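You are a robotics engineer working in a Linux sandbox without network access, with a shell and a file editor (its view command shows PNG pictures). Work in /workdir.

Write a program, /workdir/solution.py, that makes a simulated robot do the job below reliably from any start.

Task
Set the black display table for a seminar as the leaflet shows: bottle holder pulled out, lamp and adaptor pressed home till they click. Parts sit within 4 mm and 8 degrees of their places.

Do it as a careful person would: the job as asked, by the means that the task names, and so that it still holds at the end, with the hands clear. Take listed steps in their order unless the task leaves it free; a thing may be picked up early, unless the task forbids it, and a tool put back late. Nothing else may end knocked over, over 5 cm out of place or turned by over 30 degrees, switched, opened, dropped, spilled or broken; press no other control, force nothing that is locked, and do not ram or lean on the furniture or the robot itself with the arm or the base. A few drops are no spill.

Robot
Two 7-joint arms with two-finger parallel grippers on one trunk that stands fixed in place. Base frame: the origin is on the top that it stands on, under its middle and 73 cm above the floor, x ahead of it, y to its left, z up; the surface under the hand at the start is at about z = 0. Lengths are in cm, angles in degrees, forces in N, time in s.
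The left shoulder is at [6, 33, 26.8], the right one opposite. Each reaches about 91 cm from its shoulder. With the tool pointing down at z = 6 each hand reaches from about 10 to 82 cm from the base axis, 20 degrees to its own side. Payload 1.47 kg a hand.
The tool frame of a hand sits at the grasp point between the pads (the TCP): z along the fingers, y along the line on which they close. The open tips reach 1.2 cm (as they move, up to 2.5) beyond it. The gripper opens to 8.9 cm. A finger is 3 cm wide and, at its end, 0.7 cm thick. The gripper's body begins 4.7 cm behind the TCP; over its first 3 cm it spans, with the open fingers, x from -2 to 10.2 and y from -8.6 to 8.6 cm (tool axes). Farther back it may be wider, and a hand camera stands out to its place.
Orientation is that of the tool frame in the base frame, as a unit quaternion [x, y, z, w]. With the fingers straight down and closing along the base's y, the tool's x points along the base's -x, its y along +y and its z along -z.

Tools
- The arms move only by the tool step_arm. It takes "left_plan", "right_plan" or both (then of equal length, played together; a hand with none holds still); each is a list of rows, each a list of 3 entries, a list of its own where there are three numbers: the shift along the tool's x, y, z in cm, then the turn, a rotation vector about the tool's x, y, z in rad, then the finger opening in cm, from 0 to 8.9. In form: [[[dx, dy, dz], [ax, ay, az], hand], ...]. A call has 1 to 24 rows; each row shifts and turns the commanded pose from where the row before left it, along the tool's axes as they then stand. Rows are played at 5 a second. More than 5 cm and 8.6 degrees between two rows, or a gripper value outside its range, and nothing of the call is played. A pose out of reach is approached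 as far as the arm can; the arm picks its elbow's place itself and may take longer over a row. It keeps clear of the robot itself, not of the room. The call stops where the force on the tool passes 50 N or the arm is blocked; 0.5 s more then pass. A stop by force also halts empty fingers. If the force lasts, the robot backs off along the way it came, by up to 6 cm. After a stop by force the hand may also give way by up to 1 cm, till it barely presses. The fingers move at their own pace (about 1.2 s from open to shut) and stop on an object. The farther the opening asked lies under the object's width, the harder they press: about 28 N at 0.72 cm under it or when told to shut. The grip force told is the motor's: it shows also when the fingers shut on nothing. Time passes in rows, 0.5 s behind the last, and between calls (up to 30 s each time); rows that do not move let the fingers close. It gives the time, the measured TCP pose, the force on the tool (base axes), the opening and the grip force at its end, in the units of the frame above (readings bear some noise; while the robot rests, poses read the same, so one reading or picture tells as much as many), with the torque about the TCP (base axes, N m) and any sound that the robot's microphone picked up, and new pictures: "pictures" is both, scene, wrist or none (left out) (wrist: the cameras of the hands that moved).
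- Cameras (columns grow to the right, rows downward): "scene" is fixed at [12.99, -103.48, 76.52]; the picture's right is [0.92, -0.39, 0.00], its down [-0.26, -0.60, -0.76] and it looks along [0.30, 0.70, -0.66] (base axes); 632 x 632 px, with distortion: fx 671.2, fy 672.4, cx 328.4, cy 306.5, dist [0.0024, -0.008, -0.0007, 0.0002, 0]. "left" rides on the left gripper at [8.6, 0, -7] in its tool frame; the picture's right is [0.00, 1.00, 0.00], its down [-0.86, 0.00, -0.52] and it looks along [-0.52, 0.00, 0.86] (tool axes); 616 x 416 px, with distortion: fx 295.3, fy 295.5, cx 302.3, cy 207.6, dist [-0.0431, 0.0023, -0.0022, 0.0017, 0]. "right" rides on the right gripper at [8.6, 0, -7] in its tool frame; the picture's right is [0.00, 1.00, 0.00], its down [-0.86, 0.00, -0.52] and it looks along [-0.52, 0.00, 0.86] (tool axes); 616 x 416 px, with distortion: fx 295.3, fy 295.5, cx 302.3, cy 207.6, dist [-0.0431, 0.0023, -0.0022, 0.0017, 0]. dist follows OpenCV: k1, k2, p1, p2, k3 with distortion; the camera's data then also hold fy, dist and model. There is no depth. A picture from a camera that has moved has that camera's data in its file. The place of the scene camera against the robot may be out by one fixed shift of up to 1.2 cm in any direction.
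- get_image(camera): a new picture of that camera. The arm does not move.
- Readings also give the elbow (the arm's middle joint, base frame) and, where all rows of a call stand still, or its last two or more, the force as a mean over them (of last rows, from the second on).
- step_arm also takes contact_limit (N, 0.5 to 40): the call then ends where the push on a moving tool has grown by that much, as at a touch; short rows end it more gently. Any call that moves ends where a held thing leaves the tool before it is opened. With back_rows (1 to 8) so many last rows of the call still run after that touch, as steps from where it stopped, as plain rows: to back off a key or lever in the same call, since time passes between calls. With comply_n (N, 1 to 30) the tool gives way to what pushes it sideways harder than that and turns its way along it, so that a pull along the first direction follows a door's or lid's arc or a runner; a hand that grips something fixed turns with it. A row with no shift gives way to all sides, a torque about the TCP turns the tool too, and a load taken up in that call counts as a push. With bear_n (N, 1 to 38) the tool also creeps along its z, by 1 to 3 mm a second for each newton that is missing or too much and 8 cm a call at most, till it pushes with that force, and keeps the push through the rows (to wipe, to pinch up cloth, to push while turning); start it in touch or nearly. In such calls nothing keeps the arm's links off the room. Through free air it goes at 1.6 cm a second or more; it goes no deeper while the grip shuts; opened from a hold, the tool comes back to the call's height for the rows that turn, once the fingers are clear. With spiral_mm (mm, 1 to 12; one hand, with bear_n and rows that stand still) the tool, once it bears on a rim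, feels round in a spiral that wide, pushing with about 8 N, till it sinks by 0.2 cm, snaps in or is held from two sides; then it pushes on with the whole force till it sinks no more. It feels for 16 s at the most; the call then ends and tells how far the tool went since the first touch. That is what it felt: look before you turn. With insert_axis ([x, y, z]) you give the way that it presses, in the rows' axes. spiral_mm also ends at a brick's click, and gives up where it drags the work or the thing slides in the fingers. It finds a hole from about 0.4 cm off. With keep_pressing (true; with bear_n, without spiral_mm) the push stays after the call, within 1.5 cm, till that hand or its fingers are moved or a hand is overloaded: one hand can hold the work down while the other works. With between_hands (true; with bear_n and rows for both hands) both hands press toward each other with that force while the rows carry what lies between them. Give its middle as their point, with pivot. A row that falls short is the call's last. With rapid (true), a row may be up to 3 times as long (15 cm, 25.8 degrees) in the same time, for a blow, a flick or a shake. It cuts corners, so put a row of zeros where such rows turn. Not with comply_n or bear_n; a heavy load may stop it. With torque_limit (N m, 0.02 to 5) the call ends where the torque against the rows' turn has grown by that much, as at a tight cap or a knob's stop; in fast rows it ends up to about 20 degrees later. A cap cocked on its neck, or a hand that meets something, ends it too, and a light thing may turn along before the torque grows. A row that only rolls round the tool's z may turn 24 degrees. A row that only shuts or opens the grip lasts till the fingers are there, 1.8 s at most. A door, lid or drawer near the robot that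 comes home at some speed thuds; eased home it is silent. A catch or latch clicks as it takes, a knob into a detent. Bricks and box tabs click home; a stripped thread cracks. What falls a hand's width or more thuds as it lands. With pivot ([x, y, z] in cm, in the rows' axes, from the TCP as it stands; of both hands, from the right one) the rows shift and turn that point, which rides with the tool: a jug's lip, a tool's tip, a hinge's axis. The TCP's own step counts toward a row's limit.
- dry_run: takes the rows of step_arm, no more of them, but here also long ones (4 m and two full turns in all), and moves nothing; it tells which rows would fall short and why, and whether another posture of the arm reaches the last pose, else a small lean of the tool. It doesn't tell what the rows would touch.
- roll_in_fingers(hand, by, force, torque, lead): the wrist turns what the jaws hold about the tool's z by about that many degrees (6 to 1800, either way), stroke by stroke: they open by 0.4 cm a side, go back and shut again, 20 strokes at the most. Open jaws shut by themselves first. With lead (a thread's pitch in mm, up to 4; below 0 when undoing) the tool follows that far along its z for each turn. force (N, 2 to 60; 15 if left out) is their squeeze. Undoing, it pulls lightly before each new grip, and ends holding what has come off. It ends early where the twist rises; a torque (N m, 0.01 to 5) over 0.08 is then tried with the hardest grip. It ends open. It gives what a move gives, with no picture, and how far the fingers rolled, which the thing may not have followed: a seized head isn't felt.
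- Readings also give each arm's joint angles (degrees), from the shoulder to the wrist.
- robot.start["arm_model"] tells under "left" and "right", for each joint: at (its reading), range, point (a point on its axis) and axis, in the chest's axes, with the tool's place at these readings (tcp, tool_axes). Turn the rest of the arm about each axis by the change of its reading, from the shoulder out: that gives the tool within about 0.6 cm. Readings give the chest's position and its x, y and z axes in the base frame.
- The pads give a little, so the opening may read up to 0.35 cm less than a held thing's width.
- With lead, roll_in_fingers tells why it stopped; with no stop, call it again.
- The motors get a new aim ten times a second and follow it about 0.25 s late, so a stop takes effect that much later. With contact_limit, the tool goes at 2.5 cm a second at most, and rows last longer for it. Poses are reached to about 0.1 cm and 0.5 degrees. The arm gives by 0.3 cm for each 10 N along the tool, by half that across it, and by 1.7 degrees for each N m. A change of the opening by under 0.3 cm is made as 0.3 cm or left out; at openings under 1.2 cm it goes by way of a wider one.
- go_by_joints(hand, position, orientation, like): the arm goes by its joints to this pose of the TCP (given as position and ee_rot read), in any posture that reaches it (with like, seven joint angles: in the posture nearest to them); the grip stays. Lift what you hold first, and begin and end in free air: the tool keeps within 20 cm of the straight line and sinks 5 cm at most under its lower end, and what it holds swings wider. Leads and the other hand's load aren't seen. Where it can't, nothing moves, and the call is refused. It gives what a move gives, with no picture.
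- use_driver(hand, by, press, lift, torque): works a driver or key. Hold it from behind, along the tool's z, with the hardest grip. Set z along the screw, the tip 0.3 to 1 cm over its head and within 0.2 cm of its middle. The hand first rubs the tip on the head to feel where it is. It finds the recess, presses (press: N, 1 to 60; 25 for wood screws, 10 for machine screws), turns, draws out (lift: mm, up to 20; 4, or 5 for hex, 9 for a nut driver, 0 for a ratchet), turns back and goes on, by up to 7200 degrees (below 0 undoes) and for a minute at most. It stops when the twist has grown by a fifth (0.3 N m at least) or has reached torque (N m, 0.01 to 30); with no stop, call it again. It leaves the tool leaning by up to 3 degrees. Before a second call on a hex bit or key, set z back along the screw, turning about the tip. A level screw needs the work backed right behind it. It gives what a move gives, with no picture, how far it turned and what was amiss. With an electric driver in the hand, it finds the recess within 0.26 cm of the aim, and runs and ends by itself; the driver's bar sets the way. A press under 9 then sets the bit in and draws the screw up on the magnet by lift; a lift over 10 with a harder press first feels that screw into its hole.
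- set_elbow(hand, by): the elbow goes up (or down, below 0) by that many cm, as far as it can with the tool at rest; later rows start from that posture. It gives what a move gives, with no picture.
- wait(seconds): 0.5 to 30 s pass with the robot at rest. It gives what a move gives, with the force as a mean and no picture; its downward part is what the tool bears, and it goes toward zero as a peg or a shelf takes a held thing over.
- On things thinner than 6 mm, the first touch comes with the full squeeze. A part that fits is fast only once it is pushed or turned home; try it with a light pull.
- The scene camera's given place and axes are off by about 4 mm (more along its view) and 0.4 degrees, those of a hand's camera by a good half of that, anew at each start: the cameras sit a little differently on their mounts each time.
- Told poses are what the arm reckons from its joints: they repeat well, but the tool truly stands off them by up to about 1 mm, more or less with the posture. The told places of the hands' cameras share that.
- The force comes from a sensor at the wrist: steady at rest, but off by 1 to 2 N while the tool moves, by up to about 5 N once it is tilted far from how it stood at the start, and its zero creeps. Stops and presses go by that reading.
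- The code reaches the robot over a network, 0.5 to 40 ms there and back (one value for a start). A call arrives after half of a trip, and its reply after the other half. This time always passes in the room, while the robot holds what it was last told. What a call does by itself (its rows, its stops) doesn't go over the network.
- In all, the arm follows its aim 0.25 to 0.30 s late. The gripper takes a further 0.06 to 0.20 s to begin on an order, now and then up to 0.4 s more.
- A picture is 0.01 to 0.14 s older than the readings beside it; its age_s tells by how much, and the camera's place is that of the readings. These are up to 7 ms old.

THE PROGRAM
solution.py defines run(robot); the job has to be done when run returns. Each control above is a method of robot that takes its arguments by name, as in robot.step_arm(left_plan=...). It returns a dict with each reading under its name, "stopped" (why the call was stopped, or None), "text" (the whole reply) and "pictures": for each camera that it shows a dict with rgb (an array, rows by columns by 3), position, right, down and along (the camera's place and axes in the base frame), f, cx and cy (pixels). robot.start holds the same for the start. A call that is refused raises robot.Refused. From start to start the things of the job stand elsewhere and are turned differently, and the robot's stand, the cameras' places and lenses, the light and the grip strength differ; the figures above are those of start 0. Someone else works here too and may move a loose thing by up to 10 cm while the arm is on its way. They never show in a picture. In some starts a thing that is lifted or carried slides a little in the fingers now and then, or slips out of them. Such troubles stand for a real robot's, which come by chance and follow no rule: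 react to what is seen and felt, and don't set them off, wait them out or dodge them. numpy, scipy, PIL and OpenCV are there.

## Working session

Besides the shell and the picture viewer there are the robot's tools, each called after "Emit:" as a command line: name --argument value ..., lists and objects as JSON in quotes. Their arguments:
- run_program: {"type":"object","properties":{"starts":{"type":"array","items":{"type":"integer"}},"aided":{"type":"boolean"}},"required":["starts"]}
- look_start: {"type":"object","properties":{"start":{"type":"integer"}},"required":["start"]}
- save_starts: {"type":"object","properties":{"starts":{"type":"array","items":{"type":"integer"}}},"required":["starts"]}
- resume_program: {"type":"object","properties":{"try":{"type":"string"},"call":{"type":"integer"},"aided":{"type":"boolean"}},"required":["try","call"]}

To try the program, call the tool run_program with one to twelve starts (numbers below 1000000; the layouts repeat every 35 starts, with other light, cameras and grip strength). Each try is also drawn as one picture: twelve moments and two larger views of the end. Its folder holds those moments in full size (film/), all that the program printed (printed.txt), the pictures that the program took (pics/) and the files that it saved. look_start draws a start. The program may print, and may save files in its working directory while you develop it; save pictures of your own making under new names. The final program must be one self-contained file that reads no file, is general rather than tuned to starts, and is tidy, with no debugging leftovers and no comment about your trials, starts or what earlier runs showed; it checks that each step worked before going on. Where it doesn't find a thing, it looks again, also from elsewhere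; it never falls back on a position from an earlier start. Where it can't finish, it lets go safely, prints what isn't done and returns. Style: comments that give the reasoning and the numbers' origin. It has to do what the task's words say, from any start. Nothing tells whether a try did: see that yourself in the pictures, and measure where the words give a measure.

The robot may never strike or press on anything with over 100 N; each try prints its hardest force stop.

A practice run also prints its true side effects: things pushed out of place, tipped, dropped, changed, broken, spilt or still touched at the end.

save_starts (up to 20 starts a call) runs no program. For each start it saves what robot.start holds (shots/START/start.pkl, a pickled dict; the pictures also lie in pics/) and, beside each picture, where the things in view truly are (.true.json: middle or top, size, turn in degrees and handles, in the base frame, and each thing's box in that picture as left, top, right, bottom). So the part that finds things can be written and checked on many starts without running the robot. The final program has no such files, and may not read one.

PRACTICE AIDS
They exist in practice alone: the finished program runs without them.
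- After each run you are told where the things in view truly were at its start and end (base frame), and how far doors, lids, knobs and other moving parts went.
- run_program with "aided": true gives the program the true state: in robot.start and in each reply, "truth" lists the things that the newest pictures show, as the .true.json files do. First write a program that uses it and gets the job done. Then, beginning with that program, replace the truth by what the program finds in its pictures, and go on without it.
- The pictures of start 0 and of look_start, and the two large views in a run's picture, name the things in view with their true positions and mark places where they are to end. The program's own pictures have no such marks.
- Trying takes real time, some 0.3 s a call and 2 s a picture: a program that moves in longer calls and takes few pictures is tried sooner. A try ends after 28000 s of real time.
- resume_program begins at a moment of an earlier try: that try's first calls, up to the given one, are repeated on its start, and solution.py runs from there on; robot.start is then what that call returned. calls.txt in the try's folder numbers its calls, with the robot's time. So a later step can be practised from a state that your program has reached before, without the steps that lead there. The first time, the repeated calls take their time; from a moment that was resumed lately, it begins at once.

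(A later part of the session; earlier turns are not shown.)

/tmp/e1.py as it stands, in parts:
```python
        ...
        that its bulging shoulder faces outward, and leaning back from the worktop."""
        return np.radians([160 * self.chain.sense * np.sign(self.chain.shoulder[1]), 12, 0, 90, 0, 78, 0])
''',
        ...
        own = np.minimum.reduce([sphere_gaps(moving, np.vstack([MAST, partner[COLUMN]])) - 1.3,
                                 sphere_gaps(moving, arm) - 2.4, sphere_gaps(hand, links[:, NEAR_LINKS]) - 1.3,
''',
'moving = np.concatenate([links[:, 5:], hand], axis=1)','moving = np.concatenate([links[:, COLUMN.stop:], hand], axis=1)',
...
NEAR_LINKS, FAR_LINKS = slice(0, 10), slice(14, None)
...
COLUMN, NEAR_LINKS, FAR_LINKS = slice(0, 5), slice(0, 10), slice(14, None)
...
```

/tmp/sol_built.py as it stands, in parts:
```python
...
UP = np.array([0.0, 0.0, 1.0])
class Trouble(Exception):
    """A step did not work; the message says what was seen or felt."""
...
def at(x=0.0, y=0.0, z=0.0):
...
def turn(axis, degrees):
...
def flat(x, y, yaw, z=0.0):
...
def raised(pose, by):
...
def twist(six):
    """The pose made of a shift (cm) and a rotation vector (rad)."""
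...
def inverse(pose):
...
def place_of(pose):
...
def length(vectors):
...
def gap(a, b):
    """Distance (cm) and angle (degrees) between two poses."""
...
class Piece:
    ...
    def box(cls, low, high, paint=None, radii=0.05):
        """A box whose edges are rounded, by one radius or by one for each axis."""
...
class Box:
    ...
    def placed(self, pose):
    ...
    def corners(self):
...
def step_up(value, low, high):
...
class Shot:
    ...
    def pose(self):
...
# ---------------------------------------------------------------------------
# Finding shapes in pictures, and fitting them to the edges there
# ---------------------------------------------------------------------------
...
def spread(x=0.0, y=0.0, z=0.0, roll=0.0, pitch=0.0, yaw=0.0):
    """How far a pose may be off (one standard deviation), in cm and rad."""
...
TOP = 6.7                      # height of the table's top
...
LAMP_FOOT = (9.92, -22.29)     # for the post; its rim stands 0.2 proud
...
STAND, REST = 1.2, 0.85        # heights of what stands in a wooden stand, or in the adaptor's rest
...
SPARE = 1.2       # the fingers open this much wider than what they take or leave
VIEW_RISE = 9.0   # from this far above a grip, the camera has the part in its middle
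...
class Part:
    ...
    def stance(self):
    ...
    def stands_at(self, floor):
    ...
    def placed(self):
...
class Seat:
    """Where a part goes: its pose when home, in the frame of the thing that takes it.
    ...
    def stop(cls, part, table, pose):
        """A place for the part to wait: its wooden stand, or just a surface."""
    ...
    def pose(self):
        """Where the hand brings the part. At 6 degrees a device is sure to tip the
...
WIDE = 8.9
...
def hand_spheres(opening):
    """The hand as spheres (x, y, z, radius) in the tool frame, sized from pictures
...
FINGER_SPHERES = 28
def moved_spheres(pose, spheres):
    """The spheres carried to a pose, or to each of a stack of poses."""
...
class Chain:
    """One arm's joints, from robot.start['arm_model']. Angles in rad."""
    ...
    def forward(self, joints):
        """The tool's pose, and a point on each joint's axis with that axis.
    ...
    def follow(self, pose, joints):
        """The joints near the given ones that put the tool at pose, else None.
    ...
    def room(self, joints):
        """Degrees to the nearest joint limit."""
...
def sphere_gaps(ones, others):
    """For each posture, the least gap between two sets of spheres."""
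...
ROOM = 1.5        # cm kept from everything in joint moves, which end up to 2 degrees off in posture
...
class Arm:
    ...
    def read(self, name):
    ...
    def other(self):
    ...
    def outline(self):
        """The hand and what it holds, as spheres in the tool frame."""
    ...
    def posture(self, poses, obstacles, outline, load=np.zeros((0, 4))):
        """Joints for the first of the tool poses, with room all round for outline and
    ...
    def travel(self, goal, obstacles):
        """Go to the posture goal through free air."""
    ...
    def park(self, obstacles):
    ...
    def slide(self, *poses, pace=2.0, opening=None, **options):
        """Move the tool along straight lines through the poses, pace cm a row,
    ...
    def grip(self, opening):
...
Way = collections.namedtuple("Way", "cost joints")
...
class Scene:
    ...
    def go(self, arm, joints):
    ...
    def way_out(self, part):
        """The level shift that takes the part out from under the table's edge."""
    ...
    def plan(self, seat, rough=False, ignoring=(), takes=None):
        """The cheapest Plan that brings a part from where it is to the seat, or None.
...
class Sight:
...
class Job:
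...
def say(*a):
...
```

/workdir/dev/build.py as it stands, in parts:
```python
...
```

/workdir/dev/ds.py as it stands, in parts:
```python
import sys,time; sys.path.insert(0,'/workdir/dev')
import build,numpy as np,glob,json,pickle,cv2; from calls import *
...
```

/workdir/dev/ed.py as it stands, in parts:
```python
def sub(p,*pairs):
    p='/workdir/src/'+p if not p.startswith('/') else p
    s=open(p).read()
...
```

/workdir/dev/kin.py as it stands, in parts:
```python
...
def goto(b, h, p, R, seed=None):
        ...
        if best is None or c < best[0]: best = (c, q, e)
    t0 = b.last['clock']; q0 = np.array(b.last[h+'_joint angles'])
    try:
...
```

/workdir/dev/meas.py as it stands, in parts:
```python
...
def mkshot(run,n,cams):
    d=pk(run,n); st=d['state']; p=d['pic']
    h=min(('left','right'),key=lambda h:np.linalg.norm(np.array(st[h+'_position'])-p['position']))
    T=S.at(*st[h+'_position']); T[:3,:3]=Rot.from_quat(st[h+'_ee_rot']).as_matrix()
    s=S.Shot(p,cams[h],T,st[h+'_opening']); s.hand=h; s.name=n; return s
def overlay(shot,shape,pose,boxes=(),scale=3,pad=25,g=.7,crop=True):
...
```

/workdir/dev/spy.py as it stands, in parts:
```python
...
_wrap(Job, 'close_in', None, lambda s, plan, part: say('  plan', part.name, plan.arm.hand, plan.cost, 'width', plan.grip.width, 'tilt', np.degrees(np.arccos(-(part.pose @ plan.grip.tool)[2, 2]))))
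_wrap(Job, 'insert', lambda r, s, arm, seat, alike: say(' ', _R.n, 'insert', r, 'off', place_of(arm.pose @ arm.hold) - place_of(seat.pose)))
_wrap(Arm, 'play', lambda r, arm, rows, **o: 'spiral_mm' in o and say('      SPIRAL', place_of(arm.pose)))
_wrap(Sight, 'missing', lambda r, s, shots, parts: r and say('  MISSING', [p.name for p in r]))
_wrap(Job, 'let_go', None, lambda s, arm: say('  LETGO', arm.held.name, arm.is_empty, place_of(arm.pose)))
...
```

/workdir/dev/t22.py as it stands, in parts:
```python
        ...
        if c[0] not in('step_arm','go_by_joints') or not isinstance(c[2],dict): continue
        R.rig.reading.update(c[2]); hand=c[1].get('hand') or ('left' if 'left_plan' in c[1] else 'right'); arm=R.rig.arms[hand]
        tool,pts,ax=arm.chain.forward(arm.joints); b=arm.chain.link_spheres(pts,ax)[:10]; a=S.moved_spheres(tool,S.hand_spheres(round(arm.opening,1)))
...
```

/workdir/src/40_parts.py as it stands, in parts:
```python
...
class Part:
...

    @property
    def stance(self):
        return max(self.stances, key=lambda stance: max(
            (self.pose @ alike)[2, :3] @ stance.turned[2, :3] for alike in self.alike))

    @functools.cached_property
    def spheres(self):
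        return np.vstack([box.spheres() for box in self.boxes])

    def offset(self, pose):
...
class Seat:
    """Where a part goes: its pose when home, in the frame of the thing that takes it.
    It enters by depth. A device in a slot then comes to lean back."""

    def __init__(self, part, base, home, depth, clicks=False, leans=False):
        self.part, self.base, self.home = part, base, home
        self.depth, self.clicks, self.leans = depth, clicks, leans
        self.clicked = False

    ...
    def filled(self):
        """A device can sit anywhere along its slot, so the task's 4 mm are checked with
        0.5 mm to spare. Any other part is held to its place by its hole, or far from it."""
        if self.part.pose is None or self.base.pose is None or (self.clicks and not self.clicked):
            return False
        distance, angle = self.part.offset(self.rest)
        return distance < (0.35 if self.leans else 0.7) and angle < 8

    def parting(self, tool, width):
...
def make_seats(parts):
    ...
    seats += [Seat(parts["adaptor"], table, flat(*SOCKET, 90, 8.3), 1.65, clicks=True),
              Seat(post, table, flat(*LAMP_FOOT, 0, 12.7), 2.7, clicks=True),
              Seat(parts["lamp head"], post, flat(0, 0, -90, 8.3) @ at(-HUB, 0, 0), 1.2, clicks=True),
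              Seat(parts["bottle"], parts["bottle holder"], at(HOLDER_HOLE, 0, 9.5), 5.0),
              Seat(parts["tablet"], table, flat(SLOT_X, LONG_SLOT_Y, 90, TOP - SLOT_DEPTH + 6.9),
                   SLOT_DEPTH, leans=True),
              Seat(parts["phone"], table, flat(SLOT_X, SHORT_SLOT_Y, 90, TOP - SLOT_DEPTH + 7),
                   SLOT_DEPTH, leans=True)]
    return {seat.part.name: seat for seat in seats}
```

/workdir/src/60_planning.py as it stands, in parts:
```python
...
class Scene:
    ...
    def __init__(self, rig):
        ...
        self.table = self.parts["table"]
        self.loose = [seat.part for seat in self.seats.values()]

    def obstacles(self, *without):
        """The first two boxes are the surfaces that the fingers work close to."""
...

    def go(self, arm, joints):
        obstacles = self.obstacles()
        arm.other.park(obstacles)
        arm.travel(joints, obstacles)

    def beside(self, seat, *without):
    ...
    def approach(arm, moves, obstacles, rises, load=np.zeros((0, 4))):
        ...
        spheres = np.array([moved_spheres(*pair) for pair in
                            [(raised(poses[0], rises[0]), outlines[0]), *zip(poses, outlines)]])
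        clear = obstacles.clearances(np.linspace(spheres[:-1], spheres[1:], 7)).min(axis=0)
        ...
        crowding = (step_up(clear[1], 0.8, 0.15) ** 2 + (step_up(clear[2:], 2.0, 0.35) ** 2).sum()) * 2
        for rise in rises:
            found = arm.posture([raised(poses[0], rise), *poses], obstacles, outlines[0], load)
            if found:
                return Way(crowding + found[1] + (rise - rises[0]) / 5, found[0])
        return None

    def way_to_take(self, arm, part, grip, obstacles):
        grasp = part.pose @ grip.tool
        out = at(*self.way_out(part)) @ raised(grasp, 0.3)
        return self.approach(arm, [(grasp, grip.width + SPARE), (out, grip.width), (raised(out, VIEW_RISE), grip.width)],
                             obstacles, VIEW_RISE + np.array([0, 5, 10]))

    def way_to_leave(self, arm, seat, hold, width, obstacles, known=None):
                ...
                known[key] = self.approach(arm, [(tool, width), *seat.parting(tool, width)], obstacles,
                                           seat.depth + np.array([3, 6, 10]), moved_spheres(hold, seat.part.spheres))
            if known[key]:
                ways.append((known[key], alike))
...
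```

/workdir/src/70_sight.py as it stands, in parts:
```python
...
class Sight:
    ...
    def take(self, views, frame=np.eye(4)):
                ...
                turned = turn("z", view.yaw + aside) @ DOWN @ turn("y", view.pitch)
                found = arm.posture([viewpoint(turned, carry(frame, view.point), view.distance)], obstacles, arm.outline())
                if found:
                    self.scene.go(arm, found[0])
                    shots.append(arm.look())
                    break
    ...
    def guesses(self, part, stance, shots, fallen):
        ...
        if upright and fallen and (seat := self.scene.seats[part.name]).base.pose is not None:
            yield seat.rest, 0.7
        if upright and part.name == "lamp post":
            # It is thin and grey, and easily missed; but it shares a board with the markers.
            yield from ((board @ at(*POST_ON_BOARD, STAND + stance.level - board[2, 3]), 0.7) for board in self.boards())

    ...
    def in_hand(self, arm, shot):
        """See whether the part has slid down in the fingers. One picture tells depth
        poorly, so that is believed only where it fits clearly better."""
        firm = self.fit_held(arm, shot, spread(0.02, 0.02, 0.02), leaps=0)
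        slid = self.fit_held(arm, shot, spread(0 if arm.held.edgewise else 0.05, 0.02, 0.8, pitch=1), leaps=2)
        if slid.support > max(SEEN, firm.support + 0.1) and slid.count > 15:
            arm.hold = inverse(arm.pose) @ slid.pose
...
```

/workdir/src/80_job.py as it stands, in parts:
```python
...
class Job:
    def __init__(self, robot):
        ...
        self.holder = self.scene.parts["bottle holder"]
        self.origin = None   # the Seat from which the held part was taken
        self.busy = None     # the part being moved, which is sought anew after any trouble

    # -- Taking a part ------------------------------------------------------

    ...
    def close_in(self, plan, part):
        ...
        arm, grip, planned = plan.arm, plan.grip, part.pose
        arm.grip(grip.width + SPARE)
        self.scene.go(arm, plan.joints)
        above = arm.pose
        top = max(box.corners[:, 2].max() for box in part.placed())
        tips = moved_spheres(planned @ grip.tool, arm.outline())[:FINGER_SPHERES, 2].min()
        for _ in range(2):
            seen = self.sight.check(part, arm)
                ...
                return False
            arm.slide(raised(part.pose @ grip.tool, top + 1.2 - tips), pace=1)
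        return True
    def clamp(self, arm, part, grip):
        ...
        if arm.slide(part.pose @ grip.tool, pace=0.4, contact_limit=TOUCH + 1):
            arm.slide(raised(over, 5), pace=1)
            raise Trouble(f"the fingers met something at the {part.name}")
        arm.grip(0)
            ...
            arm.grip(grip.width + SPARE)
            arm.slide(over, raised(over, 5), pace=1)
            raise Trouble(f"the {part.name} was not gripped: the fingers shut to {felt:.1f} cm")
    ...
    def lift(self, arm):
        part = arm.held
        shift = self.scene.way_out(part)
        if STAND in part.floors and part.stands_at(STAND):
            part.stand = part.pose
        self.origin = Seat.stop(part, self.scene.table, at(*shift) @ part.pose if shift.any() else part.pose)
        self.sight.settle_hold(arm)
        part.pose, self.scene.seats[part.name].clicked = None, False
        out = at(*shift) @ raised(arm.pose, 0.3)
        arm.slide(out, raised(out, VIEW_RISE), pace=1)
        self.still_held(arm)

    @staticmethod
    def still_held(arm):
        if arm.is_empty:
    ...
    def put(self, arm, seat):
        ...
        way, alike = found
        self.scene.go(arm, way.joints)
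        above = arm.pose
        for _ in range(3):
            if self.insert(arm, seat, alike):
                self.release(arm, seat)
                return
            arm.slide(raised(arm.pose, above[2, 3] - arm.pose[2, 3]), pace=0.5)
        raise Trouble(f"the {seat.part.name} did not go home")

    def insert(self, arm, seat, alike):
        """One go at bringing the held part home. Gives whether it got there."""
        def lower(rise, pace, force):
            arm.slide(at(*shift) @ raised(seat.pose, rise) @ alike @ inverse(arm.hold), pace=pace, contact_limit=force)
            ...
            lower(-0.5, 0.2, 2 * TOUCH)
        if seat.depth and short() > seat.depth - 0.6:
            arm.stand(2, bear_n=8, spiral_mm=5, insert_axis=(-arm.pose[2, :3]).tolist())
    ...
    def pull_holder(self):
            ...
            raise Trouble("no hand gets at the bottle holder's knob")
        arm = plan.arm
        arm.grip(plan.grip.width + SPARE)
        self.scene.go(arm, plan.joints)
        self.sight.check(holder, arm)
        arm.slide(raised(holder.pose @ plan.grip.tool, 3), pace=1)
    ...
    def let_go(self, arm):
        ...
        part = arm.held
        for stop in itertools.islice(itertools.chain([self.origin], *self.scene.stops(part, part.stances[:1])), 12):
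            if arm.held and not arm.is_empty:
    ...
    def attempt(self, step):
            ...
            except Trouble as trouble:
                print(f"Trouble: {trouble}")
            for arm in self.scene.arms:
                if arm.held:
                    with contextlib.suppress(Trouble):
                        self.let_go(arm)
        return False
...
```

```bash
cd /workdir && sed -i "s|p='/workdir/src/'+p if not p.startswith('/') else p|p='/workdir/src/'+p.replace('.py','')+'.py' if not p.startswith('/') else p|" dev/ed.py && python3 - <<'E'
s=open('/tmp/e1.py').read()
s=s.replace('''sphere_gaps(moving, arm) - 2.4, sphere_gaps(hand, links[:, NEAR_LINKS]) - 1.3,
''','''sphere_gaps(hand, links[:, COLUMN]) - 1.3, sphere_gaps(moving, arm) - 2.4,
                                 sphere_gaps(hand, links[:, NEAR_LINKS]),
''')
s=s.replace('''np.radians([160 * self.chain.sense * np.sign(self.chain.shoulder[1]), 12, 0, 90, 0, 78, 0])''','np.radians([-160, 12, 0, 90, 0, 78, 0])')
open('/tmp/e1.py','w').write(s)
E
python3 /tmp/e1.py; cd dev; export OMP_NUM_THREADS=1 OPENBLAS_NUM_THREADS=1; python3 t20.py
```

```text
left [-175. -116. -175.   -3. -175.  -95. -175.] [175. 118. 175. 181. 175. 178. 175.]
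[-160.   12.    0.   90.    0.   78.    0.]
[[6.0, 33.0, 27.0], [9.0, 40.0, 27.0], [7.0, 41.0, 34.0], [4.0, 37.0, 40.0], [2.0, 34.0, 47.0], [-5.0, 37.0, 54.0], [-7.0, 30.0, 54.0], [-12.0, 32.0, 57.0], [-17.0, 39.0, 60.0], [-22.0, 43.0, 58.0], [-27.0, 43.0, 57.0], [-34.0, 41.0, 56.0], [-40.0, 43.0, 55.0], [-38.0, 49.0, 55.0]]
[[ -0.94   0.34  -0.   -44.68]
 [  0.34   0.94  -0.    51.44]
 [  0.    -0.    -1.    30.15]
 [  0.     0.     0.     1.  ]]
right [-175. -116. -175.   -3. -175.  -95. -175.] [175. 118. 175. 181. 175. 178. 175.]
[-160.   12.    0.   90.    0.   78.    0.]
[[6.0, -33.0, 27.0], [9.0, -40.0, 27.0], [7.0, -41.0, 34.0], [4.0, -37.0, 40.0], [2.0, -34.0, 47.0], [-5.0, -37.0, 54.0], [-7.0, -30.0, 54.0], [-12.0, -32.0, 57.0], [-17.0, -39.0, 60.0], [-22.0, -43.0, 58.0], [-27.0, -43.0, 57.0], [-34.0, -41.0, 56.0], [-40.0, -43.0, 55.0], [-38.0, -49.0, 55.0]]
[[ -0.94  -0.34   0.   -44.68]
 [ -0.34   0.94  -0.   -51.45]
 [ -0.    -0.    -1.    30.15]
 [  0.     0.     0.     1.  ]]
```

```bash
cd /workdir && cat > /tmp/e2.py <<'E'
import sys; sys.path.insert(0,'/workdir/dev')
from ed import sub
sub('55_motion','np.radians([-160, 12, 0, 90, 0, 78, 0])','np.radians([-160, 12, 0, 70, 0, 58, 0])')
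sub('40_parts',
'''    @functools.cached_property
    def spheres(self):
        return np.vstack([box.spheres() for box in self.boxes])
''','''    @property
    def up(self):
        """The way by which a hand comes to it and lifts it: straight up, unless it leans."""
        return self.pose[:3, :3] @ self.stance.turned[2, :3]

    @functools.cached_property
    def spheres(self):
        return np.vstack([box.spheres() for box in self.boxes])
''',
'''    It enters by depth. A device in a slot then comes to lean back."""

    def __init__(self, part, base, home, depth, clicks=False, leans=False):
        self.part, self.base, self.home = part, base, home
        self.depth, self.clicks, self.leans = depth, clicks, leans
''','''    It enters by depth. A device in a slot then comes to lean back. For a thin part,
    ledge is how far before its seat the table's top is bare, to try its length on."""

    def __init__(self, part, base, home, depth, clicks=False, leans=False, ledge=0.0):
        self.part, self.base, self.home = part, base, home
        self.depth, self.clicks, self.leans, self.ledge = depth, clicks, leans, ledge
''',
'''        """A device can sit anywhere along its slot, so the task's 4 mm are checked with
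        0.5 mm to spare. Any other part is held to its place by its hole, or far from it."""
''','''        """A device can sit anywhere along its slot, so there the task's 4 mm are checked with
        0.7 mm to spare. Else a part is held to its place by its hole, or is far from it."""
''',
'''        return distance < (0.35 if self.leans else 0.7) and angle < 8
''','''        centred = not self.leans or abs(place_of(inverse(self.rest) @ self.part.pose)[0]) < 0.33
        return centred and distance < 0.7 and angle < 8
''',
'flat(*LAMP_FOOT, 0, 12.7), 2.7, clicks=True)','flat(*LAMP_FOOT, 0, 12.7), 2.7, clicks=True, ledge=2.2)',
'''TOP - SLOT_DEPTH + 6.9),
                   SLOT_DEPTH, leans=True)''','''TOP - SLOT_DEPTH + 6.9),
                   SLOT_DEPTH, leans=True, ledge=1.5)''',
'''TOP - SLOT_DEPTH + 7),
                   SLOT_DEPTH, leans=True)''','''TOP - SLOT_DEPTH + 7),
                   SLOT_DEPTH, leans=True, ledge=1.5)''')
sub('60_planning',
'''        self.loose = [seat.part for seat in self.seats.values()]
''','''        self.loose = [seat.part for seat in self.seats.values()]
        self.blocked = []   # pairs of an arm and a tool pose that it did not get to
''',
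'''    def go(self, arm, joints):
        obstacles = self.obstacles()
        arm.other.park(obstacles)
        arm.travel(joints, obstacles)
''','''    def go(self, arm, joints, opening):
        """Bring the arm to a posture. Its fingers open only there, where there is room."""
        obstacles = self.obstacles()
        arm.other.park(obstacles)
        arm.grip(min(arm.asked, opening))
        arm.travel(joints, obstacles)
        arm.grip(opening)
''',
'''    @staticmethod
    def approach(arm, moves, obstacles, rises, load=np.zeros((0, 4))):''','''    def approach(self, arm, moves, obstacles, rises, up=UP, load=np.zeros((0, 4))):''',
'[(raised(poses[0], rises[0]), outlines[0])','[(raised(poses[0], rises[0], up), outlines[0])',
'''        for rise in rises:
            found = arm.posture([raised(poses[0], rise), *poses], obstacles, outlines[0], load)
            if found:
                return Way(crowding + found[1] + (rise - rises[0]) / 5, found[0])
''','''        gaps = [gap(pose, poses[0]) for other, pose in self.blocked if other is arm]
        doubt = sum(4 * step_up(angle, 45, 0) for distance, angle in gaps if distance < 3)
        for rise in rises:
            found = arm.posture([raised(poses[0], rise, up), *poses], obstacles, outlines[0], load)
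            if found:
                return Way(crowding + doubt + found[1] + (rise - rises[0]) / 5, found[0])
''',
'''        grasp = part.pose @ grip.tool
        out = at(*self.way_out(part)) @ raised(grasp, 0.3)
        return self.approach(arm, [(grasp, grip.width + SPARE), (out, grip.width), (raised(out, VIEW_RISE), grip.width)],
                             obstacles, VIEW_RISE + np.array([0, 5, 10]))
''','''        grasp, up = part.pose @ grip.tool, part.up
        out = at(*self.way_out(part)) @ raised(grasp, 0.3, up)
        moves = [(grasp, grip.width + SPARE), (out, grip.width), (raised(out, VIEW_RISE, up), grip.width)]
        return self.approach(arm, moves, obstacles, VIEW_RISE + np.array([0, 5, 10]), up)
''',
'''                                           seat.depth + np.array([3, 6, 10]), moved_spheres(hold, seat.part.spheres))
''','''                                           seat.depth + SLIDE + ROOM + np.array([0, 3, 6]),
                                           load=moved_spheres(hold, seat.part.spheres))
''')
sub('70_sight',
'''view.distance)], obstacles, arm.outline())
                if found:
                    self.scene.go(arm, found[0])
''','''view.distance)], obstacles, hand_spheres(WIDE))
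                if found:
                    self.scene.go(arm, found[0], WIDE)
''',
'''            yield seat.rest, 0.7
''','''            yield seat.rest, 0.7
        if upright and part.stand is not None:
            yield part.stand, 0.7
''',
'''        poorly, so that is believed only where it fits clearly better."""
        firm = self.fit_held(arm, shot, spread(0.02, 0.02, 0.02), leaps=0)
        slid = self.fit_held(arm, shot, spread(0 if arm.held.edgewise else 0.05, 0.02, 0.8, pitch=1), leaps=2)
''','''        poorly, so that is believed only where it fits clearly better, and never edgewise."""
        if arm.held.edgewise:
            return
        firm = self.fit_held(arm, shot, spread(0.02, 0.02, 0.02), leaps=0)
        slid = self.fit_held(arm, shot, spread(0.05, 0.02, 0.8, pitch=1), leaps=2)
''')
sub('80_job',
'''        self.busy = None     # the part being moved, which is sought anew after any trouble
''','''        self.busy = None     # the part being moved, which is sought anew after any trouble
        self.aim = None      # the arm at work, and the tool pose that it is bound for
''',
'''        arm.grip(grip.width + SPARE)
        self.scene.go(arm, plan.joints)
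        above = arm.pose
        top = max(box.corners[:, 2].max() for box in part.placed())
        tips = moved_spheres(planned @ grip.tool, arm.outline())[:FINGER_SPHERES, 2].min()
''','''        self.aim = arm, planned @ grip.tool
        self.scene.go(arm, plan.joints, grip.width + SPARE)
        above, up = arm.pose, part.up
        top = max((box.corners @ up).max() for box in part.placed())
        tips = (moved_spheres(planned @ grip.tool, arm.outline())[:FINGER_SPHERES, :3] @ up).min()
''',
'top + 1.2 - tips), pace=1)','top + 1.2 - tips, up), pace=1)',
'''            arm.slide(raised(over, 5), pace=1)
            raise Trouble(f"the fingers met''','''            arm.slide(raised(over, 5, part.up), pace=1)
            raise Blocked(f"the fingers met''',
'arm.slide(over, raised(over, 5), pace=1)','arm.slide(over, raised(over, 5, part.up), pace=1)',
'''        part = arm.held
        shift = self.scene.way_out(part)
        if STAND in part.floors and part.stands_at(STAND):
            part.stand = part.pose
        self.origin = Seat.stop(part, self.scene.table, at(*shift) @ part.pose if shift.any() else part.pose)
''','''        part = arm.held
        shift, up = self.scene.way_out(part), part.up
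        if STAND in part.floors and part.stands_at(STAND):
            part.stand = part.pose
        origin = Seat.stop(part, self.scene.table, at(*shift) @ part.pose if shift.any() else part.pose)
        self.origins = [origin] if up[2] > 0.99 else []
''',
'''        self.origin = None   # the Seat from which the held part was taken
''','''        self.origins = []    # the Seat from which the held part was taken, if it can go back there
''',
'''        out = at(*shift) @ raised(arm.pose, 0.3)
        arm.slide(out, raised(out, VIEW_RISE), pace=1)
''','''        out = at(*shift) @ raised(arm.pose, 0.3, up)
        arm.slide(out, raised(out, VIEW_RISE, up), pace=1)
''',
'''        self.scene.go(arm, way.joints)
        above = arm.pose
        for _ in range(3):
            if self.insert(arm, seat, alike):
                self.release(arm, seat)
                return
''','''        self.aim = arm, seat.pose @ alike @ inverse(arm.hold)
        self.scene.go(arm, way.joints, arm.asked)
        above = arm.pose
        for again in (False, True, True):
            if again and seat.ledge:
                self.try_length(arm, seat, alike)
            if self.insert(arm, seat, alike, grope=not seat.leans and (again or not seat.ledge)):
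                self.release(arm, seat)
                return
''',
'''    def insert(self, arm, seat, alike):
        """One go at bringing the held part home. Gives whether it got there."""
''','''    def try_length(self, arm, seat, alike):
        """The camera sees a thin part end-on, and a slide in the fingers hardly shows.
        So its foot is set lightly on the table's top, whose height is known."""
        foot = seat.part.boxes[0].placed(seat.pose).corners[:, 2].min()
        spot = at(*-seat.ledge * seat.base.pose[:3, 0]) @ raised(seat.pose, TOP - foot) @ alike @ inverse(arm.hold)
        above = arm.pose
        arm.slide(raised(spot, above[2, 3] - spot[2, 3]), pace=0.5)
        if arm.slide(raised(spot, -1.5), pace=0.25, contact_limit=TOUCH):
            arm.hold = arm.hold @ at(0, 0, spot[2, 3] - arm.pose[2, 3])
        arm.slide(raised(arm.pose, 1.5), at(0, 0, arm.pose[2, 3] + 1.5 - above[2, 3]) @ above, pace=0.5)

    def insert(self, arm, seat, alike, grope):
        """One go at bringing the held part home; if it meets the rim, it may grope
        round for the hole. Gives whether it got there."""
''',
'if seat.depth and short() > seat.depth - 0.6:','if grope and seat.depth and short() > seat.depth - 0.6:',
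'''        arm = plan.arm
        arm.grip(plan.grip.width + SPARE)
        self.scene.go(arm, plan.joints)
''','''        arm = plan.arm
        self.aim = arm, holder.pose @ plan.grip.tool
        self.scene.go(arm, plan.joints, plan.grip.width + SPARE)
''',
'itertools.chain([self.origin], ','itertools.chain(self.origins, ',
'''                print(f"Trouble: {trouble}")
''','''                print(f"Trouble: {trouble}")
                if isinstance(trouble, Blocked) and self.aim:
                    self.scene.blocked.append(self.aim)
            self.aim = None
''')
sub('/workdir/dev/spy.py',
"lambda r, s, arm, seat, alike: say(' ', _R.n, 'insert'","lambda r, s, arm, seat, alike, grope: say(' ', _R.n, 'insert'",
"_wrap(Sight, 'missing'","_wrap(Job, 'try_length', lambda r, s, arm, *a: say(' ', _R.n, 'LENGTH', place_of(arm.hold) - place_of(_notes[-1]['hold'])))\n_wrap(Sight, 'missing'")
E
python3 /tmp/e2.py; sed -i 's/|LETGO|/|LETGO|LENGTH|/' dev/sum.sh; cat dev/plantest.py | head -40; ls shots | wc -l; cat dev/ds.py | head -40
```

```text
import sys,time; sys.path.insert(0,'/workdir/dev')
import build,numpy as np,glob,json,pickle; from calls import *
S=build.load(['rec.py','stub.py'])
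class Fake:
    def __init__(s,start): s.start=start
def truths(i):
    th=[t for c in ('scene','left','right') for t in json.load(open(f'/workdir/shots/{i}/pics/000_{c}.true.json'))['things']]
    for d in glob.glob('/workdir/runs/0[01]*_start*'):
        if int(d.split('start')[1])%35==i and d.split('/')[-1][:3] in ('009','010','014'): th+=[t for c in numbered(d) for t in c[2].get('truth') or []]
    return th
def scene(i):
    rig=S.Rig(Fake(pickle.load(open(f'/workdir/shots/{i}/start.pkl','rb')))); sc=S.Scene(rig); S.load_truth(sc,truths(i)); return sc
if __name__=='__main__':
  for i in map(int,sys.argv[1:]):
    try: sc=scene(i)
    except Exception as e: print(i,'incomplete',e); continue
    out=[]; t0=time.time()
    for name,seat in sc.seats.items():
        if name=='bottle':
            p=sc.plan_pull()
            if not p: q=sc.plan_pull([sc.parts['bottle']]); out.append('pull:NONE[%s, detour %s]'%(q and round(q.cost,1), (d:=sc.detour(seat)) and round(d[0],1)))
            else: out.append('pull:%s%.1f'%(p.arm.hand[0],p.cost))
            sc.parts['bottle holder'].pose=sc.parts['bottle holder'].pose@S.at(-8.6)
        if seat.part.pose is None: out.append(name+'?'); seat.part.pose=seat.rest; continue
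        p=sc.plan(seat)
        if p: out.append('%s:%s%.1f'%(name.split()[0][:4]+name.split()[-1][0],p.arm.hand[0],p.cost))
        else: out.append(name+':NONE')
        if not p or p.cost>5:
            q=sc.plan(seat,ignoring=[sc.parts['bottle']]); dt=sc.detour(seat)
            out[-1]+='[nobottle %s, detour %s]'%(q and round(q.cost,1), dt and round(dt[0],1))
        seat.part.pose=seat.rest
    print(i,np.round(sc.table.pose[:2,3],1),' '.join(out),'%.0fs'%(time.time()-t0),flush=True)
35
import sys,time; sys.path.insert(0,'/workdir/dev')
import build,numpy as np,glob,json,pickle,cv2; from calls import *
from mont import mont
np.set_printoptions(precision=2,suppress=True,linewidth=170)
S=build.load(['rec.py','stub.py'])
class Fake:
    def __init__(s,start): s.start=start
SURVEYS=sorted(glob.glob('/workdir/runs/009_*')+glob.glob('/workdir/runs/010_*')+glob.glob('/workdir/runs/015_*'))
def load(d):
    """rig, scene (empty), shots (with .n .hand .truth), all truth"""
    C=numbered(d); rig=S.Rig(Fake(C[0][2])); sc=S.Scene(rig); shots=[]
    for n,c in enumerate(C):
        rig.reading.update(c[2])
        if c[0]=='get_image' and c[1]['camera']!='scene':
            arm=rig.arms[c[1]['camera']]
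            s=S.Shot(pic(c),arm.camera,arm.pose,arm.opening,arm.surroundings()); s.n=n; s.hand=arm.hand; s.truth=c[2].get('truth') or []; s.opening=arm.opening; shots.append(s)
    return rig,sc,shots
def truth_scene(rig,shots):
    t=S.Scene(rig); S.load_truth(t,[x for s in shots for x in s.truth]); return t
def overlay(shot,items,boxes=(),crop=None,scale=2,gamma=.8):
    im=cv2.resize((255*(shot.raw[...,::-1]/255.)**gamma).astype(np.uint8),None,fx=scale,fy=scale,interpolation=cv2.INTER_CUBIC)
    for shape,pose,col in items:
        l=shot.lines(shape,pose,boxes)
        if len(l):
            for p in shot.project(S.carry(pose,l.points)): cv2.circle(im,tuple(np.round((p+.5)*scale-.5).astype(int)),1,col,-1)
    if crop is not None:
        c,r=crop; x,y=np.round(shot.project(np.array(c,float))*scale).astype(int); r=r*scale
        im=cv2.copyMakeBorder(im,r,r,r,r,0); x=int(np.clip(x,0,616*scale)); y=int(np.clip(y,0,416*scale)); im=im[y:y+2*r,x:x+2*r].copy()
    cv2.putText(im,str(shot.n),(3,15),0,.5,(0,0,255),1)
    return im
def calibrated(d):
    """like load, with cameras calibrated and balanced on the true table"""
    rig,sc,shots=load(d); T=truth_scene(rig,shots); tb=T.table
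    first=shots[:10] if '/009_' in d or '/010_' in d else shots
    boxes=T.parts['leaflet'].placed()
    tb.pose=S.calibrate(tb.shape,tb.pose,first,boxes)
    g=S.carry(tb.pose,[(S.SOCKET[0]+x,S.SOCKET[1]+y,7) for x in (-3.2,3.2) for y in np.linspace(-3,3,5)])
    for a in rig.arms.values():
        w=[S.pick(s.smooth,s.project(g[v])) for s in shots if s.camera is a.camera and (v:=s.sees(g,boxes)).any()]
        if w: a.camera.gain=200/np.median(np.vstack(w),0)
```

```bash
cd /workdir && python3 - <<'E'
import sys; sys.path.insert(0,'/workdir/dev')
from ed import sub
sub('80_job','''        above = arm.pose
        arm.slide(raised(spot, above[2, 3] - spot[2, 3]), pace=0.5)
''','''        arm.slide(raised(spot, arm.pose[2, 3] - spot[2, 3]), pace=0.5)
''','''        arm.slide(raised(arm.pose, 1.5), at(0, 0, arm.pose[2, 3] + 1.5 - above[2, 3]) @ above, pace=0.5)
''','''        arm.slide(raised(arm.pose, 1.5), pace=0.5)
''')
E
cat dev/stub.py; cd dev; python3 - <<'E'
import json,glob
from calls import *
import pickle,os
need=['pen block','board marker','mains adaptor','lamp post','lamp head','small bottle','display tablet','phone','adaptor rest','display table bottle holder']
T={}
for i in range(35):
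    th=[t for c in ('scene','left','right') for t in json.load(open(f'/workdir/shots/{i}/pics/000_{c}.true.json'))['things']]
    for d in glob.glob('/workdir/runs/0[01]*_start*'):
        if int(d.split('start')[1])%35==i and d.split('/')[-1][:3] in ('009','010','014','015','016','017') and os.path.exists(d+'/calls.pkl'): th+=[t for c in numbered(d)[:46] for t in c[2].get('truth') or []]
    u={(t['name'],tuple(t.get('centre',t.get('top',())))):t for t in th}; T[i]=list(u.values())
    names=[t['name'] for t in T[i]]
    print(i,[n for n in need if n not in names],names.count('board marker'),end=' | ')
print(sorted({t['name'] for i in T for t in T[i]}))
pickle.dump(T,open('truths.pkl','wb'))
E
```

```text
TRUE_NAMES = {'pen block':'pen block','adaptor':'mains adaptor','lamp post':'lamp post','lamp head':'lamp head','bottle':'small bottle','tablet':'display tablet','phone':'phone',
  'first marker':'board marker','second marker':'board marker','marker board':'marker board','device block':'device block','adaptor rest':'adaptor rest'}
def true_of(R, part, near=None):
    ts = [t for t in R.last if t['name'] == TRUE_NAMES[part.name]]
    if not ts: return None
    if near is None: near = place_of(part.pose)
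    return min(ts, key=lambda t: length(np.array(t['centre']) - near))
def load_truth(sc, things):
    by = {}
    for t in things:
        if t['name'] == 'board marker':
            m = by.setdefault('markers', [])
            if all(length(np.array(t['centre']) - o['centre']) > 1 for o in m): m.append(t)
        else: by[t['name']] = t
    h = by['display table bottle holder']['centre']; P = sc.parts
    P['table'].pose = flat(h[0] - 5.8, h[1] - HOLDER_Y, 0); P['bottle holder'].pose = P['table'].pose @ at(0, HOLDER_Y)
    lf = by['leaflet']; P['leaflet'].pose = flat(lf['centre'][0], lf['centre'][1], lf['yaw'] + 90) @ at(-9.65)
    for k, v in TRUE_NAMES.items():
        if v in by: P[k].pose = tpose(by[v])
    for k, t in zip(('first marker', 'second marker'), by['markers']): P[k].pose = tpose(t)
class TrueSight:
    def __init__(s, scene): s.scene = scene; s.R = scene.arms[0].rig.robot
    def tell(s, arm, what, part):
        arm.look()
        if part.name == 'bottle holder': say(what, s.R.truth['display table bottle holder']); return None
        t = true_of(s.R, part, place_of(arm.pose @ arm.hold) if arm.held else None)
        rel = None if t is None else carry(inverse(arm.pose), t['centre'])
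        say(what, part.name, arm.hand, 'call', s.R.n, 'op', arm.opening, arm.read('grasp_force'), t and (t['centre'], t['yaw'], t['tilt']), 'off', (rel - place_of(arm.hold)) if arm.held and t else None)
        return t
    def check(s, part, arm):
        t = s.tell(arm, 'check', part)
        if t and t['tilt'] < 3:
            if gap(tpose(t), part.pose)[0] > 0.5: say('MOVED', place_of(part.pose))
            part.pose = tpose(t)
        return True
    def search(s, part): raise Trouble('lost')
    def in_hand(s, arm, resting): s.tell(arm, 'held', arm.held)
    def aim(s, arm, seat):
        t = s.tell(arm, 'aim', arm.held)
        if t:
            rel = carry(inverse(arm.pose), t['centre'])
            if length(rel - place_of(arm.hold)) > 0.18: say('SLID'); arm.hold[:3, 3] = rel
def spy(cls, name, after):
    f = getattr(cls, name)
    def g(*a, **k):
        r = f(*a, **k); after(r, *a, **k); return r
    setattr(cls, name, g)
spy(Arm, 'play', lambda r, arm, rows, **o: o and say('     play', o, place_of(arm.pose), 'F', arm.force))
spy(Scene, 'go', lambda r, sc, arm, q: say('  go', arm.hand, place_of(arm.pose), np.round(np.degrees(arm.joints)), 'op', arm.opening))
0 [] 2 | 1 [] 2 | 2 [] 2 | 3 [] 2 | 4 [] 2 | 5 [] 2 | 6 [] 2 | 7 [] 2 | 8 [] 2 | 9 [] 2 | 10 [] 2 | 11 [] 2 | 12 [] 2 | 13 [] 2 | 14 [] 2 | 15 [] 2 | 16 [] 2 | 17 [] 2 | 18 [] 2 | 19 ['adaptor rest'] 2 | 20 ['pen block', 'display table bottle holder'] 2 | 21 ['small bottle'] 2 | 22 [] 2 | 23 [] 2 | 24 [] 2 | 25 [] 2 | 26 [] 2 | 27 [] 2 | 28 [] 2 | 29 [] 2 | 30 [] 2 | 31 [] 2 | 32 [] 3 | 33 ['adaptor rest'] 2 | 34 [] 2 | ['adaptor rest', 'board marker', 'body rest', 'brake disc', 'castor axle', 'castor body', 'castor parts board', 'castor stem', 'castor strip', 'device block', 'display table bottle holder',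 'display tablet', 'grey castor wheel', 'hub cap', 'lamp head', 'lamp post', 'leaflet', 'mains adaptor', 'marker board', 'model bottle', 'model castor', 'model sign', 'model star base', 'model table', 'model table rest', 'model tablet', 'pen block', 'phone', 'small bottle']
```

```bash
cd /workdir/dev && cat > dry.py <<'E'
"""dry.py layouts... : the whole job's planning on a kinematic stand-in, with true places and no pictures"""
import sys,time,pickle; sys.path.insert(0,'/workdir/dev')
import build,numpy as np
S=build.load(); R=S.Rotation
TR=pickle.load(open('/workdir/dev/truths.pkl','rb'))
NAMES={'pen block':'pen block','adaptor':'mains adaptor','lamp post':'lamp post','lamp head':'lamp head','bottle':'small bottle','tablet':'display tablet','phone':'phone','marker board':'marker board','device block':'device block','adaptor rest':'adaptor rest'}
def load_truth(sc,things):
    by={}
    for t in things[::-1]:
        if t['name']=='board marker':
            m=by.setdefault('markers',[])
            if all(S.length(np.array(t['centre'])-o['centre'])>1 for o in m) and t['centre'][2]<8: m.append(t)
        else: by[t['name']]=t
    P=sc.parts; tp=lambda t:S.flat(*t['centre'][:2],t['yaw'],t['centre'][2])@S.turn('x',90*(t['tilt']>45))
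    h=by['display table bottle holder']['centre']; P['table'].pose=S.flat(h[0]-5.8,h[1]-S.HOLDER_Y,0); P['bottle holder'].pose=P['table'].pose@S.at(0,S.HOLDER_Y)
    lf=min((t for t in things if t['name']=='leaflet'),key=lambda t:abs(t['centre'][1]-P['table'].pose[1,3])); P['leaflet'].pose=S.flat(*lf['centre'][:2],lf['yaw']+90)@S.at(-9.65)
    for k,v in NAMES.items():
        if v in by: P[k].pose=tp(by[v])
    for k,t in zip(('first marker','second marker'),by['markers']): P[k].pose=tp(t)
    if P['bottle'].pose is None: P['bottle'].pose=P['table'].pose@S.at(-18,24,8.3)
class Robot:
    class Refused(Exception): pass
    def __init__(s,i):
        s.start=pickle.load(open(f'/workdir/shots/{i}/start.pkl','rb')); s.ch={h:S.Chain(s.start,h) for h in S.HANDS}
        s.q={h:np.radians(s.start[h+'_joint angles']) for h in S.HANDS}; s.op={h:8.9 for h in S.HANDS}; s.hops=0; s.floor=0
    def reply(s):
        r={'stopped':None,'pictures':{}}
        for h in S.HANDS:
            t=s.ch[h].forward(s.q[h])[0]; r[h+'_position']=t[:3,3]; r[h+'_ee_rot']=R.from_matrix(t[:3,:3]).as_quat(); r[h+'_joint angles']=np.degrees(s.q[h]); r[h+'_opening']=s.op[h]
        return r
    def go_by_joints(s,hand,position,orientation,like): s.q[hand]=np.radians(like); s.hops+=1; return s.reply()
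    def step_arm(s,**a):
        h='left' if 'left_plan' in a else 'right'; t=s.ch[h].forward(s.q[h])[0]
        for sh,rv,op in a[h+'_plan']:
            t=t@S.twist([*sh,*rv]); q=s.ch[h].follow(t,s.q[h]); s.op[h]=max(op,s.floor if op==0 else 0)
            if q is not None and s.ch[h].room(q)>1: s.q[h]=q
        return s.reply()
    def wait(s,**a): return s.reply()
def dry(i,change=None):
    rb=Robot(i); job=S.Job(rb); job.rig.reading.update(rb.reply()); sc=job.scene; si=job.sight; out=[]
    def survey():
        load_truth(sc,TR[i]); change and change(sc); n=len(si.take(S.TOUR,sc.table.pose)); n<8 and out.append(f'tour{n}')
    S.Arm.look=lambda arm:None
    si.survey=survey; si.check=lambda *a:True; si.settle_hold=lambda *a:None; si.missing=lambda *a:[]; si.place_stands=lambda:None
    def search(parts,*a,**k):
        if parts: si.take(S.TOUR[:1],sc.table.pose)
    si.search=search
    def confirm(seat,arm):
        if seat.leans and not si.take([S.View(S.HANDS,S.place_of(seat.part.pose),0,30)]): out.append('noview')
        return True
    si.confirm=confirm
    clamp=job.clamp
    def clamp2(arm,part,grip): rb.floor=grip.width; clamp(arm,part,grip)
    job.clamp=clamp2
    def insert(arm,seat,alike,grope):
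        arm.slide(seat.pose@alike@S.inverse(arm.hold)); seat.clicked=True
        if seat is not sc.seats[seat.part.name]: out.append('->%s'%S.place_of(seat.pose).round().astype(int).tolist())
        return True
    job.insert=insert
    ci=job.close_in
    def close_in(plan,part): out.append('%s:%s%.1f'%(part.name.split()[-1][:4],plan.arm.hand[0],plan.cost)); return ci(plan,part)
    job.close_in=close_in
    S.print=lambda *a:out.append('!!'+' '.join(a).replace('Trouble: ',''))
    t0=time.time(); job.run(); print(i,' '.join(out).replace(', ',','),'| hops',rb.hops,'%.0fs'%(time.time()-t0),flush=True)
    return job
if __name__=='__main__':
    for i in map(int,sys.argv[1:]):
        try: dry(i)
        except KeyError as e: print(i,'incomplete',e)
E
export OMP_NUM_THREADS=1 OPENBLAS_NUM_THREADS=1; (timeout 560 python3 dry.py $(seq 0 2 34) > /tmp/d0.txt 2>&1 &) ; timeout 560 python3 dry.py $(seq 1 2 33) > /tmp/d1.txt 2>&1; sleep 15; sort -n /tmp/d0.txt /tmp/d1.txt | cut -c1-330
```

```text
                    ~~~~~~~^^
         ~~~^^^
    going = self.attempt(self.start)
    lf=min((t for t in things if t['name']=='leaflet'),key=lambda t:abs(t['centre'][1]-P['table'].pose[1,3])); P['leaflet'].pose=S.flat(*lf['centre'][:2],lf['yaw']+90)@S.at(-9.65)
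    load_truth(sc,TR[i]); change and change(sc); n=len(si.take(S.TOUR,sc.table.pose)); n<8 and out.append(f'tour{n}')
    self.sight.survey()
    step()
    t0=time.time(); job.run(); print(i,' '.join(out).replace(', ',','),'| hops',rb.hops,'%.0fs'%(time.time()-t0),flush=True)
    try: dry(i)
    ~~~~^^
    ~~~~~~~~~~^^^^^^^^^^
    ~~~~~~~~~~~~~~~~~^^
  File "/tmp/sol_built.py", line 2032, in start
  File "/tmp/sol_built.py", line 2062, in attempt
  File "/tmp/sol_built.py", line 2086, in run
  File "/workdir/dev/dry.py", line 16, in load_truth
  File "/workdir/dev/dry.py", line 42, in survey
  File "/workdir/dev/dry.py", line 64, in dry
  File "/workdir/dev/dry.py", line 68, in <module>
0 bloc:l2.3 mark:r0.0 mark:r0.4 adap:r0.5 post:r0.0 head:r1.4 bott:l0.0 tabl:r0.8 phon:r0.0 | hops 112 27s
Traceback (most recent call last):
ValueError: min() iterable argument is empty
1 !!the right hand fell short of its aim !!the right hand fell short of its aim !!the right hand fell short of its aim !!the right hand fell short of its aim !!the right hand fell short of its aim !!Not done: put the pen block in its place !!Not done: put the first marker in its place !!Not done: put the second marker in its pla
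2 !!the left hand fell short of its aim !!the left hand fell short of its aim !!the left hand fell short of its aim !!the left hand fell short of its aim !!the left hand fell short of its aim !!Not done: put the pen block in its place !!Not done: put the first marker in its place !!Not done: put the second marker in its place !!
3 bloc:l1.1 mark:l0.0 mark:l0.4 adap:r0.8 post:r0.0 head:r7.5 bott:r0.0 ->[19,9,8] bott:l0.0 tabl:r2.3 phon:r0.1 | hops 127 50s
4 bloc:l7.7 mark:l0.2 mark:l1.1 adap:r0.0 post:l0.0 head:l1.5 bott:l2.1 tabl:r1.0 phon:r0.4 | hops 133 47s
5 !!the right hand fell short of its aim !!the right hand fell short of its aim !!the right hand fell short of its aim !!the right hand fell short of its aim !!the right hand fell short of its aim !!Not done: put the pen block in its place !!Not done: put the first marker in its place !!Not done: put the second marker in its pla
6 bloc:r1.5 mark:l0.0 mark:l0.4 adap:r1.9 post:l0.0 head:l1.7 bott:l0.0 ->[9,-15,8] bott:l0.0 tabl:r1.6 phon:r0.8 | hops 169 53s
7 bloc:r0.2 mark:l0.0 mark:l0.4 adap:r2.2 post:l0.0 head:l1.9 bott:r0.0 ->[14,-3,8] bott:l0.0 tabl:r0.5 phon:r0.4 | hops 164 47s
8 bott:r0.0 ->[33,25,15] bloc:l2.9 mark:l0.0 mark:l0.4 adap:r0.3 post:l0.0 head:l0.0 bott:r0.0 tabl:l0.4 !!no free way for the left arm ->[28,-30,8] tabl:l0.4 !!no free way for the left arm ->[28,-30,8] tabl:r1.5 phon:r1.2 | hops 178 52s
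9 bloc:l2.5 mark:l0.0 mark:l0.4 adap:r2.2 post:r0.0 head:r5.9 bott:r0.5 tabl:r0.8 phon:r0.1 | hops 114 27s
10 !!the left hand fell short of its aim !!the left hand fell short of its aim !!the left hand fell short of its aim !!the left hand fell short of its aim !!the left hand fell short of its aim !!Not done: put the pen block in its place !!Not done: put the first marker in its place !!Not done: put the second marker in its place !
11 !!the left hand fell short of its aim !!the left hand fell short of its aim !!the left hand fell short of its aim !!the left hand fell short of its aim !!the left hand fell short of its aim !!Not done: put the pen block in its place !!Not done: put the first marker in its place !!Not done: put the second marker in its place !
12 !!the right hand fell short of its aim !!the right hand fell short of its aim !!the right hand fell short of its aim !!the right hand fell short of its aim !!the right hand fell short of its aim !!Not done: put the pen block in its place !!Not done: put the first marker in its place !!Not done: put the second marker in its pl
13 !!the left hand fell short of its aim !!the left hand fell short of its aim !!the left hand fell short of its aim !!the left hand fell short of its aim !!the left hand fell short of its aim !!Not done: put the pen block in its place !!Not done: put the first marker in its place !!Not done: put the second marker in its place !
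14 !!the left hand fell short of its aim !!the left hand fell short of its aim !!the left hand fell short of its aim !!the left hand fell short of its aim !!the left hand fell short of its aim !!Not done: put the pen block in its place !!Not done: put the first marker in its place !!Not done: put the second marker in its place !
15 !!the left hand fell short of its aim !!the left hand fell short of its aim !!the left hand fell short of its aim !!the left hand fell short of its aim !!the left hand fell short of its aim !!Not done: put the pen block in its place !!Not done: put the first marker in its place !!Not done: put the second marker in its place !
16 !!the left hand fell short of its aim !!the left hand fell short of its aim !!the left hand fell short of its aim !!the left hand fell short of its aim !!the left hand fell short of its aim !!Not done: put the pen block in its place !!Not done: put the first marker in its place !!Not done: put the second marker in its place !
17 !!the left hand fell short of its aim !!the left hand fell short of its aim !!the left hand fell short of its aim !!the left hand fell short of its aim !!the left hand fell short of its aim !!Not done: put the pen block in its place !!Not done: put the first marker in its place !!Not done: put the second marker in its place !
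18 !!the right hand fell short of its aim !!the right hand fell short of its aim !!the right hand fell short of its aim !!the right hand fell short of its aim !!the right hand fell short of its aim !!Not done: put the pen block in its place !!Not done: put the first marker in its place !!Not done: put the second marker in its pl
19 bloc:r1.4 mark:l0.0 mark:l0.4 adap:r0.0 post:l0.0 head:l0.6 bott:l1.5 tabl:l0.4 !!no free way for the left arm ->[32,-31,8] tabl:l0.4 !!no free way for the left arm ->[32,-31,8] tabl:r0.6 phon:r0.4 | hops 161 36s
20 !!the right hand fell short of its aim !!the right hand fell short of its aim !!the right hand fell short of its aim !!the right hand fell short of its aim !!the right hand fell short of its aim !!Not done: put the pen block in its place !!Not done: put the first marker in its place !!Not done: put the second marker in its pl
21 !!the right hand fell short of its aim !!the right hand fell short of its aim !!the right hand fell short of its aim !!the right hand fell short of its aim !!the right hand fell short of its aim !!Not done: put the pen block in its place !!Not done: put the first marker in its place !!Not done: put the second marker in its pl
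22 !!the right hand fell short of its aim !!the right hand fell short of its aim !!the right hand fell short of its aim !!the right hand fell short of its aim !!the right hand fell short of its aim !!Not done: put the pen block in its place !!Not done: put the first marker in its place !!Not done: put the second marker in its pl
23 !!the right hand fell short of its aim !!the right hand fell short of its aim !!the right hand fell short of its aim !!the right hand fell short of its aim !!the right hand fell short of its aim !!Not done: put the pen block in its place !!Not done: put the first marker in its place !!Not done: put the second marker in its pl
24 bloc:r0.2 mark:l0.0 mark:l0.4 adap:l2.2 post:l0.0 head:l1.5 bott:r0.2 ->[9,-9,8] bott:l0.0 tabl:l0.4 phon:r1.3 | hops 143 37s
25 bloc:r0.2 mark:l0.0 mark:l0.4 adap:l0.7 post:l0.0 head:l4.1 ->[9,-21,1] head:r5.5 bott:l0.0 tabl:r0.6 phon:r0.1 | hops 143 36s
26 bloc:l0.2 mark:l0.0 mark:l0.4 adap:l0.8 post:l0.0 head:l1.5 bott:l0.0 ->[9,-15,8] bott:l0.0 tabl:r0.9 phon:r0.2 | hops 126 42s
27 bloc:l1.1 mark:l0.0 mark:l0.4 adap:l1.8 post:l1.5 head:l5.5 ->[9,-21,1] head:r5.8 bott:r0.0 ->[33,15,15] bott:l0.0 tabl:r1.2 phon:r1.3 | hops 134 59s
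28 !!the left hand fell short of its aim !!the left hand fell short of its aim !!the left hand fell short of its aim !!the left hand fell short of its aim !!the left hand fell short of its aim !!Not done: put the pen block in its place !!Not done: put the first marker in its place !!Not done: put the second marker in its place !
29 bloc:l2.1 mark:r0.0 mark:r1.8 adap:r0.4 post:l0.0 head:l0.9 bott:r0.2 tabl:r0.4 phon:r0.1 | hops 112 29s
30 !!the left hand fell short of its aim !!the left hand fell short of its aim !!the left hand fell short of its aim !!the left hand fell short of its aim !!the left hand fell short of its aim !!Not done: put the pen block in its place !!Not done: put the first marker in its place !!Not done: put the second marker in its place !
31 bott:r0.1 ->[14,-3,8] bloc:r1.6 mark:l0.0 mark:l0.4 adap:r0.7 post:l0.0 head:l4.4 bott:l0.0 tabl:r0.6 phon:r0.2 | hops 164 51s
32 bloc:r2.1 mark:r0.0 mark:l0.4 adap:l6.1 ->[19,9,3] adap:r0.2 post:r0.0 head:r3.4 bott:l0.0 tabl:r0.9 phon:r0.0 | hops 138 34s
34 !!the right hand fell short of its aim !!the right hand fell short of its aim !!the right hand fell short of its aim !!the right hand fell short of its aim !!the right hand fell short of its aim !!Not done: put the pen block in its place !!Not done: put the first marker in its place !!Not done: put the second marker in its pl
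```

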